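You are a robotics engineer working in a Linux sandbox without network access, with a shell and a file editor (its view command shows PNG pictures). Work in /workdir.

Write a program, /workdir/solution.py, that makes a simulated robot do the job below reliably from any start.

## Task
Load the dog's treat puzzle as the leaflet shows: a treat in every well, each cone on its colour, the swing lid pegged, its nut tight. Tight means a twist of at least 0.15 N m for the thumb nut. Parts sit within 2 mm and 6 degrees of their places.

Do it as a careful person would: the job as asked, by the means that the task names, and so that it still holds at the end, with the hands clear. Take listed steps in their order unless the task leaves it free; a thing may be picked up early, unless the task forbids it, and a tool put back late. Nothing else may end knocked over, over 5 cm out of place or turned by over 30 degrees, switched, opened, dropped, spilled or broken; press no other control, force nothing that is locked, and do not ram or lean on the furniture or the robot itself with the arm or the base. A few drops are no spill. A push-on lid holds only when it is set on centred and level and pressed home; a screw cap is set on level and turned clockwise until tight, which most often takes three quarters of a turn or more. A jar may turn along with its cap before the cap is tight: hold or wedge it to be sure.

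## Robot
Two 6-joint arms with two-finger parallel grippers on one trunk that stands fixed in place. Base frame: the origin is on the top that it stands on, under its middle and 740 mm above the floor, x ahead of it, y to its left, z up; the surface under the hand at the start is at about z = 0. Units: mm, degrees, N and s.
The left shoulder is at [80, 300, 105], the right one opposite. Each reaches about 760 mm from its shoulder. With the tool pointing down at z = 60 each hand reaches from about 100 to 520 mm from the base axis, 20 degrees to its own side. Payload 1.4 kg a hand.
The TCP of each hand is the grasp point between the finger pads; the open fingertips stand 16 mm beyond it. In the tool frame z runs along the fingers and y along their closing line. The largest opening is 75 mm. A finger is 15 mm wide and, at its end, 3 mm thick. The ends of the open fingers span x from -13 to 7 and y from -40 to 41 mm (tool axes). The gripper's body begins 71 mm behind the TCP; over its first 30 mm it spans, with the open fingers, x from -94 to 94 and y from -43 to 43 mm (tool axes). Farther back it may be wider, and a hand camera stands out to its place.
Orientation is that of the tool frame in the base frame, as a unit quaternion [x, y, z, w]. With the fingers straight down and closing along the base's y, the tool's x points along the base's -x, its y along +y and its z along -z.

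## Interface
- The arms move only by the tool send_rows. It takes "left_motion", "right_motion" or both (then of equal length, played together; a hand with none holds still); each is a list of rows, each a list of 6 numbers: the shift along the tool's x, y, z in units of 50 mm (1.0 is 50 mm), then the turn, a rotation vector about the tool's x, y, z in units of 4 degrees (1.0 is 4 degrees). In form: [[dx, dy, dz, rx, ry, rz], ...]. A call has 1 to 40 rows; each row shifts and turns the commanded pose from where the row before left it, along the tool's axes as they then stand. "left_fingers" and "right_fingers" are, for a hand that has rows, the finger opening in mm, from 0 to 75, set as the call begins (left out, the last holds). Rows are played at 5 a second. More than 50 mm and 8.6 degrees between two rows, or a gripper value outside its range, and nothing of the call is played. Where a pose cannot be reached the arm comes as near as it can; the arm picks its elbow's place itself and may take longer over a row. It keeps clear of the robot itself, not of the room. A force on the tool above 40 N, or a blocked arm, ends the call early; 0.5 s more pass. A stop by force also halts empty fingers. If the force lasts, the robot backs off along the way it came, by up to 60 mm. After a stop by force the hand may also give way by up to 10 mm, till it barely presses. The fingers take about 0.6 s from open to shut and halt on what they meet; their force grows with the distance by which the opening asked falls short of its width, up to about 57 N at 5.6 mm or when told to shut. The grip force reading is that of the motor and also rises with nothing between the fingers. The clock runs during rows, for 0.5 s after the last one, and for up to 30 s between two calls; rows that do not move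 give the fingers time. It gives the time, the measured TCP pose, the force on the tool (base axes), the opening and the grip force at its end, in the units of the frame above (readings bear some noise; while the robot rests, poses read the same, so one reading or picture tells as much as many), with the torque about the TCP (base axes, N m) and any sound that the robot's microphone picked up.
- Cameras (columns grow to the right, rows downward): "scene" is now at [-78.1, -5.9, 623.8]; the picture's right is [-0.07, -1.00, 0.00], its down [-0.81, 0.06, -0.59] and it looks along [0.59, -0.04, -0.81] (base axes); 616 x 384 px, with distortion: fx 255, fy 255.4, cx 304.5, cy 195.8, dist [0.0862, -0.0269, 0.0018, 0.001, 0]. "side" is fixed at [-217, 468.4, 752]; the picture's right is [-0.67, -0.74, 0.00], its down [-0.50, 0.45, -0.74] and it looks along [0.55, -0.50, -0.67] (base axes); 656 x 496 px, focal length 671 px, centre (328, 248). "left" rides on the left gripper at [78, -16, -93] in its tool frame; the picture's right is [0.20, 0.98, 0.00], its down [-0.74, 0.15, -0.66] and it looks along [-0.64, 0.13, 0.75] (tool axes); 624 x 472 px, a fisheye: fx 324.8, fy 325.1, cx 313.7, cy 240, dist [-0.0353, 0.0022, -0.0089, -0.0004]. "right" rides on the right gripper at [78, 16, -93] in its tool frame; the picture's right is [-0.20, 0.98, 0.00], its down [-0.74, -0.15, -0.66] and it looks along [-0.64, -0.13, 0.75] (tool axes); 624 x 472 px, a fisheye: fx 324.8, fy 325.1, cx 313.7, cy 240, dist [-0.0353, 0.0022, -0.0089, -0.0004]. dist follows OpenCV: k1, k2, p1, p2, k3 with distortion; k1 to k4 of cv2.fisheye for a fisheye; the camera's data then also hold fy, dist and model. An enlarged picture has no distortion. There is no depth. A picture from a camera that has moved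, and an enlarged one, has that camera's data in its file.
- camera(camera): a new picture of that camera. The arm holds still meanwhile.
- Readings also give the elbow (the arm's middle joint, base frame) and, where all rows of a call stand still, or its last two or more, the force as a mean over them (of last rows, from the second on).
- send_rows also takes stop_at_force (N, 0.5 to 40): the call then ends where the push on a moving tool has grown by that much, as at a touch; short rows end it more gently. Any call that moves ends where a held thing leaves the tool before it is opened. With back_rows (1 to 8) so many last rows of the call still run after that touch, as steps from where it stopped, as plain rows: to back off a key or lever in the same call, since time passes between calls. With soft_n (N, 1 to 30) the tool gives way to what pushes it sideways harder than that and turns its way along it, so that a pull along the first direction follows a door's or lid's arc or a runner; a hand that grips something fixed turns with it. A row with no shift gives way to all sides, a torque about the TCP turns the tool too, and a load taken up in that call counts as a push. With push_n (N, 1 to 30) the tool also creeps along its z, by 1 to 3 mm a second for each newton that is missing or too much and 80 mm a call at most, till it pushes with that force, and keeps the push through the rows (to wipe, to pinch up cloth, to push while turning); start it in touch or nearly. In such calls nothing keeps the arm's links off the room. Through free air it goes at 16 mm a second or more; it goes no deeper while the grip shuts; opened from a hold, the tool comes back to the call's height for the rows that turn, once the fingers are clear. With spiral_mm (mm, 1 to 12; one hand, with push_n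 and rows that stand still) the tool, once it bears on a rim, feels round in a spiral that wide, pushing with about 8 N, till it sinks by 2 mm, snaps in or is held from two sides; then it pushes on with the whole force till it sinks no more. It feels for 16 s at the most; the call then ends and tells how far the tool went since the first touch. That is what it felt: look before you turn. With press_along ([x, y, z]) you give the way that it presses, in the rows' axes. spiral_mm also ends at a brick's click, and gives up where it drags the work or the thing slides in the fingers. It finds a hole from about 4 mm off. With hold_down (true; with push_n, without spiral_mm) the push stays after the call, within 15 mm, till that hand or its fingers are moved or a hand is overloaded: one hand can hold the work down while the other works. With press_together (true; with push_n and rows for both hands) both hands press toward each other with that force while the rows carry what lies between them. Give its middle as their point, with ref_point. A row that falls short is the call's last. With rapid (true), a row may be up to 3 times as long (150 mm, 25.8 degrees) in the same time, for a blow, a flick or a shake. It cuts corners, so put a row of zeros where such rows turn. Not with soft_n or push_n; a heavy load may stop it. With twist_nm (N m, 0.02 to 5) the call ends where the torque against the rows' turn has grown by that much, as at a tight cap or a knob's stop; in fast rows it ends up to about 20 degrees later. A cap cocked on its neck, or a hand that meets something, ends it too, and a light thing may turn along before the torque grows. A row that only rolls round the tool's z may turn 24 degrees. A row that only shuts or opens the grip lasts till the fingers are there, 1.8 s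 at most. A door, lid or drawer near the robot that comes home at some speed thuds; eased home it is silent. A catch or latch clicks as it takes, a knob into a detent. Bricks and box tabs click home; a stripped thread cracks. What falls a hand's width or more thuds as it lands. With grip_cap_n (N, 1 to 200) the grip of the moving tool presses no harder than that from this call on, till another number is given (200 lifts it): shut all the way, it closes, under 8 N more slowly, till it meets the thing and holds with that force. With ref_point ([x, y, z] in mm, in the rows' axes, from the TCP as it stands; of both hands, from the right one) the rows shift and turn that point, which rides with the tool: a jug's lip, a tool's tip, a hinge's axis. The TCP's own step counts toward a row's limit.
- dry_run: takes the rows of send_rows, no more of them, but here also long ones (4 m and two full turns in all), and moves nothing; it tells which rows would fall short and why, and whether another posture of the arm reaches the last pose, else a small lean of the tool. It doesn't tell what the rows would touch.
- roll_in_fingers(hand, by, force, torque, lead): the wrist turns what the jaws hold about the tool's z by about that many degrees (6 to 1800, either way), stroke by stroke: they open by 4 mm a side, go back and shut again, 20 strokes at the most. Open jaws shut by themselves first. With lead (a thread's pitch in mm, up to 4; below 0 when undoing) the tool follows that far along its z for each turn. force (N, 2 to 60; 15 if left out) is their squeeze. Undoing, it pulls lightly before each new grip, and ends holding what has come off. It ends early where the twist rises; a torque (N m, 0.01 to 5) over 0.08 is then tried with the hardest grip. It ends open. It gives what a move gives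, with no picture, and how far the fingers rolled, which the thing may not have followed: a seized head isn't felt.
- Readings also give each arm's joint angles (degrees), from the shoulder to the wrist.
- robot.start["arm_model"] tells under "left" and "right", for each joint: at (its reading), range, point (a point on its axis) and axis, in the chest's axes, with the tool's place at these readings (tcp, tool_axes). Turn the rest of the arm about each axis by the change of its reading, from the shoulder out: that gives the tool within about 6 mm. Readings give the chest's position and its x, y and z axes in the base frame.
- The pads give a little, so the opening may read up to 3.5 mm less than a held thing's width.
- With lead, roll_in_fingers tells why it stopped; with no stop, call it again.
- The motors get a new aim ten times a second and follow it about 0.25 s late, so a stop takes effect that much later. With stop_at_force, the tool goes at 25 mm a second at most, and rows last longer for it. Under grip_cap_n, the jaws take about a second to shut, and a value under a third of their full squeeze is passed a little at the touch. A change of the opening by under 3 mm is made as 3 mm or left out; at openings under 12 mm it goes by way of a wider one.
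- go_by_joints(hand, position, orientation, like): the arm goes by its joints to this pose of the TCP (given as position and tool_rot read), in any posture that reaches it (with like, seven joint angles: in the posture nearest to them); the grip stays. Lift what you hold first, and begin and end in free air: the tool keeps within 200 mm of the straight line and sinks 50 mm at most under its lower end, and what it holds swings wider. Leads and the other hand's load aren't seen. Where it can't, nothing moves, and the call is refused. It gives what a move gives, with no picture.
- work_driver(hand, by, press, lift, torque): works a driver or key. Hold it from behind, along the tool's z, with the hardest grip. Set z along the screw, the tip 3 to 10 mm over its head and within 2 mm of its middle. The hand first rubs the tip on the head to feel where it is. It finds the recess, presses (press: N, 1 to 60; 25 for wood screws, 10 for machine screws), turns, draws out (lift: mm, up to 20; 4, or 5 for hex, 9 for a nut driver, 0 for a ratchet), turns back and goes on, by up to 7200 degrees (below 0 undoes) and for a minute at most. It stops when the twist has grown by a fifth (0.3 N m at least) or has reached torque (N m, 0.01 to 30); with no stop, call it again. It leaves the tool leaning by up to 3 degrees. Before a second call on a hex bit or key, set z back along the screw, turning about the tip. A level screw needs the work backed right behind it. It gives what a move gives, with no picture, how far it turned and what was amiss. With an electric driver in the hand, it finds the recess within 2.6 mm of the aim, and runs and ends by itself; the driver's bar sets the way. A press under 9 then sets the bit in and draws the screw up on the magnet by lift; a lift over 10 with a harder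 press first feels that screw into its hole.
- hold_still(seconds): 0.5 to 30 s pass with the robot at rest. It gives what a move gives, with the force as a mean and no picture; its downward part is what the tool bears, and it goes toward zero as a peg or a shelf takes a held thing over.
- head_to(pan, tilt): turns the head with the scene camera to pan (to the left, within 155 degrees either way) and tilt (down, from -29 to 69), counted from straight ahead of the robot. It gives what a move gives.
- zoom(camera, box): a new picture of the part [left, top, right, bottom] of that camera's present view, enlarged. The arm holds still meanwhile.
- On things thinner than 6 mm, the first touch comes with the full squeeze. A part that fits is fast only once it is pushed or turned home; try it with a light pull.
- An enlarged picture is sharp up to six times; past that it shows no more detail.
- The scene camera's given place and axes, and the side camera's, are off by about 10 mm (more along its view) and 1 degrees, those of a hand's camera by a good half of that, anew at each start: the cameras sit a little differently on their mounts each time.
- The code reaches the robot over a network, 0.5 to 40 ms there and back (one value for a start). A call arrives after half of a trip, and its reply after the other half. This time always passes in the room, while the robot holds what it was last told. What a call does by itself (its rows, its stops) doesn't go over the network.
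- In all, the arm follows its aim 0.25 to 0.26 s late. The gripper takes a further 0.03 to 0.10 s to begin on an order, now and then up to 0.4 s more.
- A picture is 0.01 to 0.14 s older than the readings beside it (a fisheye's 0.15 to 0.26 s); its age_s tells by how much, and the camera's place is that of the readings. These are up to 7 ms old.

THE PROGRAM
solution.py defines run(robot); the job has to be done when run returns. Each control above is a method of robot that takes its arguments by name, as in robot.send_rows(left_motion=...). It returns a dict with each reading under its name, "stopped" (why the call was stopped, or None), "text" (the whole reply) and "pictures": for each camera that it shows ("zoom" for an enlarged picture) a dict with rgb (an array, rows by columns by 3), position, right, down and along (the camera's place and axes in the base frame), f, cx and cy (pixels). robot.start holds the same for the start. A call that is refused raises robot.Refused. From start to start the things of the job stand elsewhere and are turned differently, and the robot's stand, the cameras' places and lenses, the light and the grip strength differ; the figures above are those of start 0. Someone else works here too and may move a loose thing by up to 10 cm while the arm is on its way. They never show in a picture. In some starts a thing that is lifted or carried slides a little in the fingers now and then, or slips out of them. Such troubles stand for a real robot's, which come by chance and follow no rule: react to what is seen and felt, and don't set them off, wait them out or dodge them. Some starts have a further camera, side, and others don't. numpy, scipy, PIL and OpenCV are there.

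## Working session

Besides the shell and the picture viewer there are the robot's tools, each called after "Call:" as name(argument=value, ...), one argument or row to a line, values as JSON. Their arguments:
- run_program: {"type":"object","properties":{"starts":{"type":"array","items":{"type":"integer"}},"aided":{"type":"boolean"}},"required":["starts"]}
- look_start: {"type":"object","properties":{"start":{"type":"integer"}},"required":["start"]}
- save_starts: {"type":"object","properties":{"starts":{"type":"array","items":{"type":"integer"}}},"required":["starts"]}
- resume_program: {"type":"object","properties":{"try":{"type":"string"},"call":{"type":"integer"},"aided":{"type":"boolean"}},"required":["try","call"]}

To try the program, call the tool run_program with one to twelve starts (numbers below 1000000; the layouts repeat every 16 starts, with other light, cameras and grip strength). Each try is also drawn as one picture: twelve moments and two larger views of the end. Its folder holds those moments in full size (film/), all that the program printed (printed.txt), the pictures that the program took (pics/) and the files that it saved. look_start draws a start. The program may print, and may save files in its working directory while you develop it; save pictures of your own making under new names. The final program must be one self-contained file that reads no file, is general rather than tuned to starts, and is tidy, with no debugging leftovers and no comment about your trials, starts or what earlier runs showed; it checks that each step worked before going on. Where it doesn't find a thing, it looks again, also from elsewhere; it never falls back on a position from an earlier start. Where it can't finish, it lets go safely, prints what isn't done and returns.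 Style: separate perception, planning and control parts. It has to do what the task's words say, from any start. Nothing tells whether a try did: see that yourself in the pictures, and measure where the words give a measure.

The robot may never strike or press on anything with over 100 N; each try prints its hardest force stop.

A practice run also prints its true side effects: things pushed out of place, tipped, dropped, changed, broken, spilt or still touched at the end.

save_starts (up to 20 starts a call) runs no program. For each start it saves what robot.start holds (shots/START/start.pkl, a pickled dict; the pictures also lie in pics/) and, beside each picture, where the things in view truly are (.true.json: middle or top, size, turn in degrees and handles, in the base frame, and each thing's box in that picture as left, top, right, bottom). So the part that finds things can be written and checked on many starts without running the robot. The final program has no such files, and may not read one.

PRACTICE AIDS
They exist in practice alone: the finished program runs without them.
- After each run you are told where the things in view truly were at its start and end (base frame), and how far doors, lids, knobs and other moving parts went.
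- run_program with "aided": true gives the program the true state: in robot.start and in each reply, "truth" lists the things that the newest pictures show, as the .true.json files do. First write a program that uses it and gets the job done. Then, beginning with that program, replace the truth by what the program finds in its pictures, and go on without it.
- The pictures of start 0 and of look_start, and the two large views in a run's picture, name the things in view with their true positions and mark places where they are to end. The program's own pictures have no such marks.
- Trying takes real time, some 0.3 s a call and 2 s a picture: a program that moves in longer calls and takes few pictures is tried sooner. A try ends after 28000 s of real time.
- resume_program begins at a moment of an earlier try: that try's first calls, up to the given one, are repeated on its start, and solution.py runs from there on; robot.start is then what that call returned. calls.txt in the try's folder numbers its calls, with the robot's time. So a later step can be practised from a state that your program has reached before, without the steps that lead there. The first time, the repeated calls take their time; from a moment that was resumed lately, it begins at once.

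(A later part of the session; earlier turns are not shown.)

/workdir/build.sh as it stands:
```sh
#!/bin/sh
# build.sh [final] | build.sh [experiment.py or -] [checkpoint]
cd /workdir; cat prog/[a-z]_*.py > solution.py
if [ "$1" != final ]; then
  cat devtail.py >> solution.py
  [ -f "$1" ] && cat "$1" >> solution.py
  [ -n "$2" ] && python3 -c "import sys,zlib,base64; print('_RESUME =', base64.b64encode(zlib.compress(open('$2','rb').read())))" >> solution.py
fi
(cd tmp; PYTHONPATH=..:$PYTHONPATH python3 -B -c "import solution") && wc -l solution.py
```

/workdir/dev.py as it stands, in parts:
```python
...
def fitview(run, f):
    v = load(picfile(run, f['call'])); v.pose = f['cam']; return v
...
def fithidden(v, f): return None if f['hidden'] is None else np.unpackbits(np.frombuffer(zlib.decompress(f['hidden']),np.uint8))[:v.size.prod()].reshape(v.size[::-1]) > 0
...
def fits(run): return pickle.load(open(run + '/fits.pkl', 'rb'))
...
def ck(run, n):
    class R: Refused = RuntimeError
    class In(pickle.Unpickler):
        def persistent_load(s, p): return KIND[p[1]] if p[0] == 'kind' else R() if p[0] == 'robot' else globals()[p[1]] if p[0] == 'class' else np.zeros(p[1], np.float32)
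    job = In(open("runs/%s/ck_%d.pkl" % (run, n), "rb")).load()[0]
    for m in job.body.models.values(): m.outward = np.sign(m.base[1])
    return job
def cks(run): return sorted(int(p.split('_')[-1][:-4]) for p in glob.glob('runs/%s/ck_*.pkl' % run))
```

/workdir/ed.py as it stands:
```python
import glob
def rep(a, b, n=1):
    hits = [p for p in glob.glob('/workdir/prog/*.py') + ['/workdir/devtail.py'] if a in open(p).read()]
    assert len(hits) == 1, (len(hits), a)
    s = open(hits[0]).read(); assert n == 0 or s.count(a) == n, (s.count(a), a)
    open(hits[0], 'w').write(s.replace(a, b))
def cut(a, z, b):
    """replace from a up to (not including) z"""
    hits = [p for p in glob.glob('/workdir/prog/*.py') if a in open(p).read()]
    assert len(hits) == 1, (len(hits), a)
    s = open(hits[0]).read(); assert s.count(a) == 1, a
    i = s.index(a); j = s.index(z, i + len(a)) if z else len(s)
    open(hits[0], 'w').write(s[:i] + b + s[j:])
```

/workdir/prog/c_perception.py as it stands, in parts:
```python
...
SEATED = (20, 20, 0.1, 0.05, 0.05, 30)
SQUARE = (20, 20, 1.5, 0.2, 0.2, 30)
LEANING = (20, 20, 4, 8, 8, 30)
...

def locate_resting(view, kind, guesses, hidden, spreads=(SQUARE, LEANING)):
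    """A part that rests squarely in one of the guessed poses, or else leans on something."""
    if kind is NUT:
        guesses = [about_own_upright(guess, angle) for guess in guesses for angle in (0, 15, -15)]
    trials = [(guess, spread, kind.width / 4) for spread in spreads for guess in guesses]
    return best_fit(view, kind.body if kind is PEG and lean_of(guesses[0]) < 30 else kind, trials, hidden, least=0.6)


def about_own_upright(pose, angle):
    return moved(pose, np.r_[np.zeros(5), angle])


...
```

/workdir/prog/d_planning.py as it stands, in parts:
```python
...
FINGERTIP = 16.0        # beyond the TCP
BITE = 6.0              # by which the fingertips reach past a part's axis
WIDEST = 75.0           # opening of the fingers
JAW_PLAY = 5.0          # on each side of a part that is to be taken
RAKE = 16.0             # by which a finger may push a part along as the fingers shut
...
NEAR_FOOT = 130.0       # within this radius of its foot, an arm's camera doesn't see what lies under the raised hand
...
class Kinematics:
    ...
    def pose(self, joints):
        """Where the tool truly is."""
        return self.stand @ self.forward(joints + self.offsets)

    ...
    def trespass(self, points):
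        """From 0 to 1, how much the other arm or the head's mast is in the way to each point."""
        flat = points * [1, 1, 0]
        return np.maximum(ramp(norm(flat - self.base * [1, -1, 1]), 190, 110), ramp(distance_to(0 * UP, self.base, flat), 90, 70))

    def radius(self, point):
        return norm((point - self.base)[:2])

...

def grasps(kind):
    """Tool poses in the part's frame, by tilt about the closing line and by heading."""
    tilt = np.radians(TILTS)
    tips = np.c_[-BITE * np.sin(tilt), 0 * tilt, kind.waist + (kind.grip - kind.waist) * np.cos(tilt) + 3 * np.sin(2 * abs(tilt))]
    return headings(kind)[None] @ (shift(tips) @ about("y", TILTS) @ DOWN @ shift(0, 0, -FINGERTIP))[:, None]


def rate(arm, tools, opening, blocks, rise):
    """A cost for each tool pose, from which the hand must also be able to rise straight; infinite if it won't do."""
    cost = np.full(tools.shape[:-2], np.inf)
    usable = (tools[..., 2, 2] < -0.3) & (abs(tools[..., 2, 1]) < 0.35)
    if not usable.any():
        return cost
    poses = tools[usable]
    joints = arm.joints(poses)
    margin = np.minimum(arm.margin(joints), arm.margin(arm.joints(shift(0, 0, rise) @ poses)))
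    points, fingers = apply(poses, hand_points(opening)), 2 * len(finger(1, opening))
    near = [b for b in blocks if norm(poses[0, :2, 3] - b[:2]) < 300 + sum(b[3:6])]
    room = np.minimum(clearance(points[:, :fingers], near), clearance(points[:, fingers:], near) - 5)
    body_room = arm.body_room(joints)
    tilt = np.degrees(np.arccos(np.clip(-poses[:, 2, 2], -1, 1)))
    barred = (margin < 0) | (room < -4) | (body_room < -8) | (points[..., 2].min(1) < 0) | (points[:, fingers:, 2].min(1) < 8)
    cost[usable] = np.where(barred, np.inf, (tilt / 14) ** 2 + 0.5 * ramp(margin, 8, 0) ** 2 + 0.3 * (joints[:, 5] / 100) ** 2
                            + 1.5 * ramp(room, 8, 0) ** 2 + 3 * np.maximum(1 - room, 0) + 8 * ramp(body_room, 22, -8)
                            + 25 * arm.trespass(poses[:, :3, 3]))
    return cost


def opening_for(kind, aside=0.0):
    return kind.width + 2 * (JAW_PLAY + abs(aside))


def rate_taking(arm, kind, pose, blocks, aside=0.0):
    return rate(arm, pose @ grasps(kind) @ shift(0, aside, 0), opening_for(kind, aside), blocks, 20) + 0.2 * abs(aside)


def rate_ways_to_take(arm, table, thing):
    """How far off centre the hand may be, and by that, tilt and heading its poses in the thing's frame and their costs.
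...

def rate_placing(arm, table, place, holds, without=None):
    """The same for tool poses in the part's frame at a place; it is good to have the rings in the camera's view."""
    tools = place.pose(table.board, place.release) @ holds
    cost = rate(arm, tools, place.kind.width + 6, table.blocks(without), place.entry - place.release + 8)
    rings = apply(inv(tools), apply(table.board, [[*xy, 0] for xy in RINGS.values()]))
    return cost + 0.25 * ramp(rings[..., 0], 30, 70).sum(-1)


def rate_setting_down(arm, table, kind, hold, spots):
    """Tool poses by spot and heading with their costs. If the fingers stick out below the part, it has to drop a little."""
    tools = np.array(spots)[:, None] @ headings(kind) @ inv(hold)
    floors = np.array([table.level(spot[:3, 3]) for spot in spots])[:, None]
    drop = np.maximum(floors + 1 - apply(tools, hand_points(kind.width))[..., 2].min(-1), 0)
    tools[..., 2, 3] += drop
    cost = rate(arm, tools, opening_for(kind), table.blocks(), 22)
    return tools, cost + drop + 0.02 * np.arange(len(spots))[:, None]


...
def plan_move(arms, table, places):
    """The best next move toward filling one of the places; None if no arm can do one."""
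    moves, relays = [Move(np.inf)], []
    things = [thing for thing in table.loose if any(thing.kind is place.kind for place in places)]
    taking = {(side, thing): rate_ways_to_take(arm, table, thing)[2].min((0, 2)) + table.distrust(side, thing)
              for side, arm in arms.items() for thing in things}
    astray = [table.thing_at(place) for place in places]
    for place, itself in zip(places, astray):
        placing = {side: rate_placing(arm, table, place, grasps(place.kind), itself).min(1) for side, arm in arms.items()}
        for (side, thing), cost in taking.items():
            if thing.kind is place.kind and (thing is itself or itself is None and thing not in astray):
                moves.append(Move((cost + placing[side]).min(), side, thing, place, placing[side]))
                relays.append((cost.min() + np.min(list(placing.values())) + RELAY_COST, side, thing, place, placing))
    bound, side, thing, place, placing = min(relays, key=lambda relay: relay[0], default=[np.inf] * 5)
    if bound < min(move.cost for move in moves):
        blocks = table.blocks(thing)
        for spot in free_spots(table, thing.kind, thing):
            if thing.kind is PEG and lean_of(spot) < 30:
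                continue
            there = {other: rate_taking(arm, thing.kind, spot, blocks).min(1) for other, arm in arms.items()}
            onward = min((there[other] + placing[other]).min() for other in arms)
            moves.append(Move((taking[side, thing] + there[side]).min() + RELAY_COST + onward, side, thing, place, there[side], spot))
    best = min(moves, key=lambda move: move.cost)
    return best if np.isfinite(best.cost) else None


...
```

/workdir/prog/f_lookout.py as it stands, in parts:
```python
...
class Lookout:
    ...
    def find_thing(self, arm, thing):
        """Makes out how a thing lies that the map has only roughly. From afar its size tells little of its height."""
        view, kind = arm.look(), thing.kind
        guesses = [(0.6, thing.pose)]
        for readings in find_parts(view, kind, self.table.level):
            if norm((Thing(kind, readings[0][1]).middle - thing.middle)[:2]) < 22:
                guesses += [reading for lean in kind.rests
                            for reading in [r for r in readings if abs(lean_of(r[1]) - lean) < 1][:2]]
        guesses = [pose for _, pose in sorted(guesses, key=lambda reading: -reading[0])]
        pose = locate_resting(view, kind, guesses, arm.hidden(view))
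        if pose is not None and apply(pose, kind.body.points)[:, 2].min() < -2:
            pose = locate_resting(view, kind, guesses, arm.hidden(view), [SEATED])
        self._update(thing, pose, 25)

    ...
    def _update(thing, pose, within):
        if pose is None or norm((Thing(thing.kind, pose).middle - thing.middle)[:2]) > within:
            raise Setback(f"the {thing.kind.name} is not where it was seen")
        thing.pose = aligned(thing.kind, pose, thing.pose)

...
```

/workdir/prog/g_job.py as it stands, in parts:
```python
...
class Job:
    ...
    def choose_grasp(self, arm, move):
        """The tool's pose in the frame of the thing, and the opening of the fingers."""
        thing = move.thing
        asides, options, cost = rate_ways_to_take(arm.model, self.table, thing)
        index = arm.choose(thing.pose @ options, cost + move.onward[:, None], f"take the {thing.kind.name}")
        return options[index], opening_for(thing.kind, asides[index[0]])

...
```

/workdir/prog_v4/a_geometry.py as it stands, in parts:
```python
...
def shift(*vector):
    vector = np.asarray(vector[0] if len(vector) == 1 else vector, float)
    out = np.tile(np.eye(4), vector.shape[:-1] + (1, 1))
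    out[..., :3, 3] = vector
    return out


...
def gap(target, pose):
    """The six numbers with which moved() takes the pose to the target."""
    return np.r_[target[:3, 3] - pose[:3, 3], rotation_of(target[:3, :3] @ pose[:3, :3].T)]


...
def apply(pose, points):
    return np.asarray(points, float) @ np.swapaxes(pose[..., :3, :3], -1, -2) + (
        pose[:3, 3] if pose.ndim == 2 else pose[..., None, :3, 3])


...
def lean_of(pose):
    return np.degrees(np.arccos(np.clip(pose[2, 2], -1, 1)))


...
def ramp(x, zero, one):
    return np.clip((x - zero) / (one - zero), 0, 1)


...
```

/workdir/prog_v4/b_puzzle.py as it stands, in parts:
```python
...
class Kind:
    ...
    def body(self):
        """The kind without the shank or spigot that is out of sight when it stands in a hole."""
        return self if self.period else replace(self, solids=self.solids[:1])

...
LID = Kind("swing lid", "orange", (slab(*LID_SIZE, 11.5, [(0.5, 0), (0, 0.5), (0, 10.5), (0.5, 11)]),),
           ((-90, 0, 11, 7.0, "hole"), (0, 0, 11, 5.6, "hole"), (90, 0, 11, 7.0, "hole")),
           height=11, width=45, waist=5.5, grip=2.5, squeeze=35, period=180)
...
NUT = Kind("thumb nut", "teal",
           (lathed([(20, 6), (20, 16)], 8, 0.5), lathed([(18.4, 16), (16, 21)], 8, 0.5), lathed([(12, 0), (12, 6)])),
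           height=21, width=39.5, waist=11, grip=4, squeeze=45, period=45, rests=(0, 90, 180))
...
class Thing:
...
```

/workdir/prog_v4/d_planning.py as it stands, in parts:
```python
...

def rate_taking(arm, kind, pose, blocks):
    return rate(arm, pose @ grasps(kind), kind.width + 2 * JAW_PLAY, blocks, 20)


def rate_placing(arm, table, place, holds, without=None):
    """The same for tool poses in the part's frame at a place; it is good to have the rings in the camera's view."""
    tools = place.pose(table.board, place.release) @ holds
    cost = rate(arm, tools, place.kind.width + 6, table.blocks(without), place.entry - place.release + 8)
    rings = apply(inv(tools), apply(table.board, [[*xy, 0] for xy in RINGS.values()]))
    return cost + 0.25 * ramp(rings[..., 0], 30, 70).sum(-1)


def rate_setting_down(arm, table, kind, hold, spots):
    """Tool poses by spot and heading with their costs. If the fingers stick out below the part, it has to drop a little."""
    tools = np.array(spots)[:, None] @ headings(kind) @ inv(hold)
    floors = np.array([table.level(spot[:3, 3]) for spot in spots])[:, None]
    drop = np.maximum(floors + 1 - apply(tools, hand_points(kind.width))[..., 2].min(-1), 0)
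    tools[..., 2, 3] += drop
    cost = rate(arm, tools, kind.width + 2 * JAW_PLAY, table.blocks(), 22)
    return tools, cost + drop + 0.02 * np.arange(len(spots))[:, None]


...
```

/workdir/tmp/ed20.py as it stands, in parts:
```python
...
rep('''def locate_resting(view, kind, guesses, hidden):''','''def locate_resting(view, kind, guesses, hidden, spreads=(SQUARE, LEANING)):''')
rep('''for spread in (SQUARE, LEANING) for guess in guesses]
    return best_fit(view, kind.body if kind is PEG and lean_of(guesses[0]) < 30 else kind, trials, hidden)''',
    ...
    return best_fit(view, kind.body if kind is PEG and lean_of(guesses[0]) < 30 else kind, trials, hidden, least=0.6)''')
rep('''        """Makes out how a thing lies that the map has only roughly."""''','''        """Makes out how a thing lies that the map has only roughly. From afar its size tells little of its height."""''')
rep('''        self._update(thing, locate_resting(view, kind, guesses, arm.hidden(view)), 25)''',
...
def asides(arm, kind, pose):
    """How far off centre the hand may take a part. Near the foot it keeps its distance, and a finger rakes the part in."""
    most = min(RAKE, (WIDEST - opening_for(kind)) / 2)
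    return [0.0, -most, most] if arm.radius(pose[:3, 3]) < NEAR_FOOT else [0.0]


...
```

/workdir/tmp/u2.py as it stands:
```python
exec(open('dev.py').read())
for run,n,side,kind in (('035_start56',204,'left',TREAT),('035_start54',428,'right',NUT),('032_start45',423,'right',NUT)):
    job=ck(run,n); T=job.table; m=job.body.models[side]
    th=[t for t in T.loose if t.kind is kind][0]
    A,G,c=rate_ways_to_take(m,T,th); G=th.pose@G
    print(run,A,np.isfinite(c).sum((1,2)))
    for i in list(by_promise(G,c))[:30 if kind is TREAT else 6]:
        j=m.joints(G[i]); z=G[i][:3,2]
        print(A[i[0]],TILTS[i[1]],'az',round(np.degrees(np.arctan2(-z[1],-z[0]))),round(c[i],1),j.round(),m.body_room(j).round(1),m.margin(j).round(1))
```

```bash
cd /workdir && export PYTHONPATH=.:$PYTHONPATH; cat > tmp/ed21.py <<'E'
from ed import *
rep('''def grasps(kind):''','''def grasps(kind, bite=BITE):''')
rep('''np.c_[-BITE * np.sin(tilt)''','''np.c_[-bite * np.sin(tilt)''')
rep('''BITE = 6.0              # by which the fingertips reach past a part's axis
''','''BITE, NIBBLE = 6.0, -3.0    # by which the fingertips reach past a part's axis: as a rule, and at the least
''')
cut('''def opening_for(kind, aside=0.0):''','''def rate_placing''','''def rate_taking(arm, kind, pose, blocks):
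    return rate(arm, pose @ grasps(kind), kind.width + 2 * JAW_PLAY, blocks, 20)


def ways_to_take(arm, table, thing):
    """Openings of the fingers, each with the tool poses in the thing's frame and their costs.

    Near its foot the hand may have to keep its distance: it reaches less far, or off centre so that a finger rakes."""
    kind, blocks, ways = thing.kind, table.blocks(thing), []
    near, rake = arm.radius(thing.middle) < NEAR_FOOT, min(RAKE, (WIDEST - kind.width) / 2 - JAW_PLAY)
    for bite, aside in product((BITE, NIBBLE), (0, -rake, rake)) if near else [(BITE, 0)]:
        opening, tools = kind.width + 2 * (JAW_PLAY + abs(aside)), grasps(kind, bite) @ shift(0, aside, 0)
        ways.append((opening, tools, rate(arm, thing.pose @ tools, opening, blocks, 20) + 0.25 * abs(aside) + 0.4 * (BITE - bite)))
    return [np.array(column) for column in zip(*ways)]


''')
rep('''opening_for(kind), table.blocks(), 22)''','''kind.width + 2 * JAW_PLAY, table.blocks(), 22)''')
rep('rate_ways_to_take(arm, table, thing)[2]','ways_to_take(arm, table, thing)[2]')
rep('''asides, options, cost = rate_ways_to_take(arm.model''','''openings, options, cost = ways_to_take(arm.model''')
rep('''opening_for(thing.kind, asides[index[0]])''','''openings[index[0]]''')
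rep('(body_room < -8)','(body_room < -5)')
rep('''+ 8 * ramp(body_room, 22, -8)
                            + 25''','''+ 25 * arm.trespass(poses[:, :3, 3])
                            + 6 * ramp(body_room, 22, 0) + 8 * ramp(body_room, 5, -5))XX''')
rep(''')XX * arm.trespass(poses[:, :3, 3]))''',')')
E
python3 tmp/ed21.py; head -20 prog/a_geometry.py; grep -n -A4 "cost\[usable\]" prog/d_planning.py
```

```text
"""Loads the dog's treat puzzle: treats, swing lid, pegs, spacer, thumb nut and cones, in the leaflet's order."""
from contextlib import suppress
from dataclasses import dataclass, field, replace
from functools import partial

import cv2
import numpy as np
from scipy.ndimage import gaussian_filter1d
from scipy.spatial.transform import Rotation

# ======================================================================================================================
# Geometry. Poses are 4 x 4 matrices; lengths are in mm and angles in degrees.
# ======================================================================================================================

UP = np.array([0.0, 0.0, 1.0])


def turn(vector):
    """The pose, or stack of poses, that turns about the origin by a rotation vector."""
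    vector = np.asarray(vector, float)
276:    cost[usable] = np.where(barred, np.inf, (tilt / 14) ** 2 + 0.5 * ramp(margin, 8, 0) ** 2 + 0.3 * (joints[:, 5] / 100) ** 2
277-                            + 1.5 * ramp(room, 8, 0) ** 2 + 3 * np.maximum(1 - room, 0) + 25 * arm.trespass(poses[:, :3, 3])
278-                            + 6 * ramp(body_room, 22, 0) + 8 * ramp(body_room, 5, -5))
279-    return cost
280-
```

```bash
cd /workdir && export PYTHONPATH=.:$PYTHONPATH; sed -i 's/^from functools import partial/from functools import partial\nfrom itertools import product/' prog/a_geometry.py; sed -i 's/rate_ways_to_take/ways_to_take/; s/print(A\[i\[0\]\],/print(i[0],/' tmp/u2.py; python3 tmp/u2.py; cat > tmp/u5.py <<'E'
exec(open('dev.py').read())
class A:
    def __init__(s,v,h): s.v=v; s.h=h
    def look(s,*a): return s.v
    def hidden(s,v): return s.h
for run,n,calls in (('035_start54',428,(431,444,547,603,659,772)),('035_start61',424,(427,440,496,609)),('032_start45',423,(426,452,486,576))):
    n=max(c for c in cks(run) if c<=n+1); F=fits('runs/'+run)
    for c in calls:
        job=ck(run,n); f=[f for f in F if f['call']==c][0]; v=fitview('runs/'+run,f)
        th=[t for t in job.table.loose if t.kind is NUT][0]; g=th.pose
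        try: job.lookout.find_thing(A(v,fithidden(v,f)),th); print(run,c,th.pose[:3,3],round(lean_of(th.pose)),gap(th.pose,g))
        except Setback as e: print(run,c,e)
E
python3 tmp/u5.py
```

```text
035_start56 [35. 67. 67. 35. 67. 67.] [14 22 18 17 26 23]
0 35 az -87 11.6 [100.   9. 136.  70.  79.  11.] 15.7 10.1
0 35 az -72 12.9 [ 90.   7. 138.  69.  76.  16.] 10.7 11.1
0 35 az -102 13.7 [109.  10. 134.  71.  83.   6.] 8.2 9.3
0 40 az -72 13.7 [ 89.  13. 136.  70.  76.  14.] 15.3 9.6
0 40 az -117 16.5 [118.  16. 131.  73.  86.   1.] 5.6 7.1
1 30 az -87 12.6 [104.   4. 137.  68.  78.  16.] 20.8 12.0
2 20 az -177 20.1 [146. -11. 144.  64.  97. -28.] -4.3 15.9
1 30 az -102 14.3 [113.   5. 136.  69.  81.  11.] 14.6 11.3
1 25 az -72 15.5 [ 97.  -3. 141.  66.  76.  24.] 5.7 14.4
0 40 az -102 14.8 [108.  16. 132.  73.  82.   6.] 11.9 7.5
1 40 az -57 19.5 [ 83.  11. 138.  68.  70.  22.] 8.3 11.6
3 40 az -132 21.8 [127.  17. 129.  73.  90.  -3.] 3.6 6.7
5 35 az 168 23.2 [161.   4. 140.  67. 104. -25.] 1.3 3.6
2 40 az -162 24.4 [142.  14. 133.  71.  99. -14.] -2.6 9.1
1 30 az -117 18.6 [122.   6. 135.  69.  84.   6.] 3.5 10.9
1 35 az -57 19.3 [ 85.   6. 140.  67.  71.  24.] 4.2 12.9
5 15 az -177 22.9 [144. -16. 145.  63.  95. -31.] -4.2 17.0
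4 25 az -87 15.4 [105.  -0. 138.  66.  79.  18.] 19.3 13.6
2 40 az -147 24.3 [133.  16. 131.  72.  96. -10.] -2.4 7.9
2 25 az -177 21.6 [148.  -5. 142.  65.  99. -25.] -4.7 14.8
1 35 az -117 17.8 [122.  11. 133.  71.  84.   5.] 7.8 9.0
3 40 az -72 15.8 [ 89.  14. 135.  71.  76.  14.] 21.0 9.2
5 40 az 168 25.3 [163.  10. 138.  68. 105. -22.] 1.2 2.1
1 20 az -72 19.7 [ 99.  -9. 143.  64.  78.  26.] 0.6 15.7
5 40 az -147 24.4 [133.  17. 130.  73.  96. -10.] 1.4 7.5
3 40 az -57 19.8 [ 79.  11. 138.  69.  73.  18.] 6.0 10.8
1 40 az -102 16.4 [112.  16. 131.  72.  80.   9.] 20.4 7.5
2 40 az -177 24.1 [152.  12. 136.  69. 103. -18.] -1.7 10.6
0 40 az -132 22.4 [127.  16. 131.  73.  90.  -3.] -0.5 7.2
1 15 az -72 23.5 [101. -15. 145.  63.  80.  29.] -4.6 16.7
035_start54 [49.5 75.  75.  49.5 75.  75. ] [13 15 12 15 14 13]
0 30 az 11 6.2 [ 21.   9. 133.  69.  85.  10.] 16.2 11.0
2 25 az 11 6.8 [ 25.   4. 135.  67.  84.  14.] 21.1 13.3
0 35 az 11 7.0 [ 21.  14. 131.  71.  84.   9.] 19.7 8.8
1 30 az 101 11.5 [ 68.   2. 140.  65. 105. -28.] 8.3 14.9
2 30 az -34 12.3 [ -1.   2. 141.  65.  74.  31.] 5.4 15.1
0 40 az 56 14.0 [ 47.  19. 128.  74.  95.  -6.] 5.4 6.5
032_start45 [49.5 75.  75.  49.5 75.  75. ] [10  7 10 11 10 11]
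0 35 az -38 9.8 [-16.   7. 139.  67.  76.  18.] 9.3 13.2
0 35 az 7 10.5 [ 12.  13. 133.  70.  86.   4.] 6.6 10.4
0 30 az -38 10.0 [-14.   1. 141.  65.  77.  20.] 5.0 14.6
2 30 az 7 11.5 [ 15.   7. 135.  68.  85.   7.] 8.5 12.5
2 25 az -38 10.9 [ -9.  -3. 142.  64.  77.  26.] 5.6 16.4
2 40 az 7 13.1 [ 15.  18. 130.  72.  84.   6.] 16.2 8.4
035_start54 431 the thumb nut is not where it was seen
035_start54 444 the thumb nut is not where it was seen
035_start54 547 the thumb nut is not where it was seen
035_start54 603 the thumb nut is not where it was seen
035_start54 659 the thumb nut is not where it was seen
035_start54 772 the thumb nut is not where it was seenTraceback (most recent call last):
  File "/workdir/tmp/u5.py", line 9, in <module>
    job=ck(run,n); f=[f for f in F if f['call']==c][0]; v=fitview('runs/'+run,f)
                     ~~~~~~~~~~~~~~~~~~~~~~~~~~~~~~^^^
IndexError: list index out of range
```

```bash
cd /workdir && export PYTHONPATH=.:$PYTHONPATH; cat > tmp/ed22.py <<'E'
from ed import *
rep('''        pose = locate_resting(view, kind, guesses, arm.hidden(view))
        if pose is not None and apply(pose, kind.body.points)[:, 2].min() < -2:
            pose = locate_resting(view, kind, guesses, arm.hidden(view), [SEATED])
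        self._update(thing, pose, 25)''','''        self._update(thing, locate_from_afar(view, kind, guesses, arm.hidden(view)), 25)''')
rep(''' only roughly. From afar its size tells little of its height."""''',''' only roughly."""''')
rep('''def about_own_upright(pose, angle):''','''def locate_from_afar(view, kind, guesses, hidden):
    """The same where its size tells little of its height: a pose that is sunk into the table is squared and lifted."""
    for spreads in ((SQUARE, LEANING), (SQUARE,)):
        pose = locate_resting(view, kind, guesses, hidden, spreads)
        depth = 0 if pose is None else -apply(pose, kind.body.points)[:, 2].min()
        if depth < 2:
            return pose
    sight = view.eye - Thing(kind, pose).middle
    return shift(sight * depth / sight[2]) @ pose


def about_own_upright(pose, angle):''')
E
python3 tmp/ed22.py; grep -n "locate_resting thumb" runs/035_start61/trace.txt | cut -c1-120; sed -i "s/(427,440,496,609)/(427,440,496,609) if 0 else [f for f in sorted({f['call'] for f in fits('runs\/035_start61') if f['kind']=='thumb nut'}) if f<610 and f!=553]/" tmp/u5.py; python3 tmp/u5.py
```

```text
233:[426 667s] locate_resting thumb nut q=0.82/107/30 [-0.7  1.2 -4.3  3.8  0.4  0.3] at [ 145.5 -268.9   -4.3] lean 4
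240:[440 686s] locate_resting thumb nut q=0.76/100/30 [-0.7 -1.5 -5.7 -8.2 -1.7  2. ] at [ 145.7 -271.7   -5.7] lean 8
248:[496 769s] locate_resting thumb nut q=0.73/95/30 [-1.3  1.5 -4.6  6.   3.7 -5.7] at [ 144.8 -268.4   -4.6] lean 7
256:[553 856s] locate_resting thumb nut NONE q=0.27/35/6  at False lean False
264:[609 933s] locate_resting thumb nut q=0.72/94/30 [ 0.5 -1.7 -0.4 -9.   0.4  1. ] at [ 146.5 -271.6   -0.4] lean 9
267:[614 945s] locate_resting thumb nut q=1.00/131/4 [ 1.6  2.1  1.4  9.1  0.  -1.3] at [ 148.1 -269.5    1. ] lean 0
035_start54 431 [ 146.48 -241.45    0.  ] 0 [-1.23  0.25  0.    0.02 -0.   -1.74]
035_start54 444 [ 145.57 -240.81   21.01] 180 [  -2.14    0.88   21.01 -100.54 -149.25    0.01]
035_start54 547 [ 146.22 -241.01    0.  ] 0 [-1.49  0.69  0.   -0.    0.    1.48]
035_start54 603 the thumb nut is not where it was seen
035_start54 659 [ 145.84 -240.61   21.01] 180 [  -1.87    1.09   21.01 -150.41  -98.83   -0.01]
035_start54 772 the thumb nut is not where it was seen
035_start61 426 [ 146.5  -270.29    0.  ] 0 [-1.96  0.21  0.   -0.02  0.    1.94]
035_start61 440 the thumb nut is not where it was seen
035_start61 496 [ 146.37 -270.56   -0.77] 0 [-2.1  -0.05 -0.77 -0.01  0.    3.1 ]
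035_start61 609 the thumb nut is not where it was seen
032_start45 426 [ 148.32 -271.41   -0.76] 0 [-0.5  -1.57 -0.76  0.01 -0.02 -1.05]
032_start45 452 [ 148.49 -271.31   -1.65] 0 [-0.33 -1.48 -1.65  0.01 -0.03 -1.6 ]
032_start45 486 [ 147.89 -271.41    0.01] 0 [-0.93 -1.58  0.01  0.02 -0.03 -1.55]
032_start45 576 [ 148.86 -271.71    0.01] 0 [ 0.04 -1.88  0.01  0.01 -0.03 -1.36]
```

```bash
cd /workdir && export PYTHONPATH=.:$PYTHONPATH; cat > tmp/ed23.py <<'E'
from ed import *
cut('''def locate_from_afar(view''','''def about_own_upright''','''def lifted(view, thing):
    """The pose of a thing that seems sunk into the table, moved up along the line of sight."""
    sight = view.eye - thing.middle
    return shift(sight / sight[2] * max(0, -apply(thing.pose, thing.kind.body.points)[:, 2].min())) @ thing.pose


''')
rep('''        self._update(thing, locate_from_afar(view, kind, guesses, arm.hidden(view)), 25)''',
'''        view = view if kind is LID else arm.look(apply(guesses[0], kind.points))
        self._update(thing, locate_resting(view, kind, guesses, arm.hidden(view)), 25)
        thing.pose = lifted(view, thing)''')
rep('''guesses, hidden, spreads=(SQUARE, LEANING)):''','''guesses, hidden):''')
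rep('''for spread in spreads for guess''','''for spread in (SQUARE, LEANING) for guess''')
E
python3 tmp/ed23.py; ./build.sh
```

```text
1995 solution.py
```

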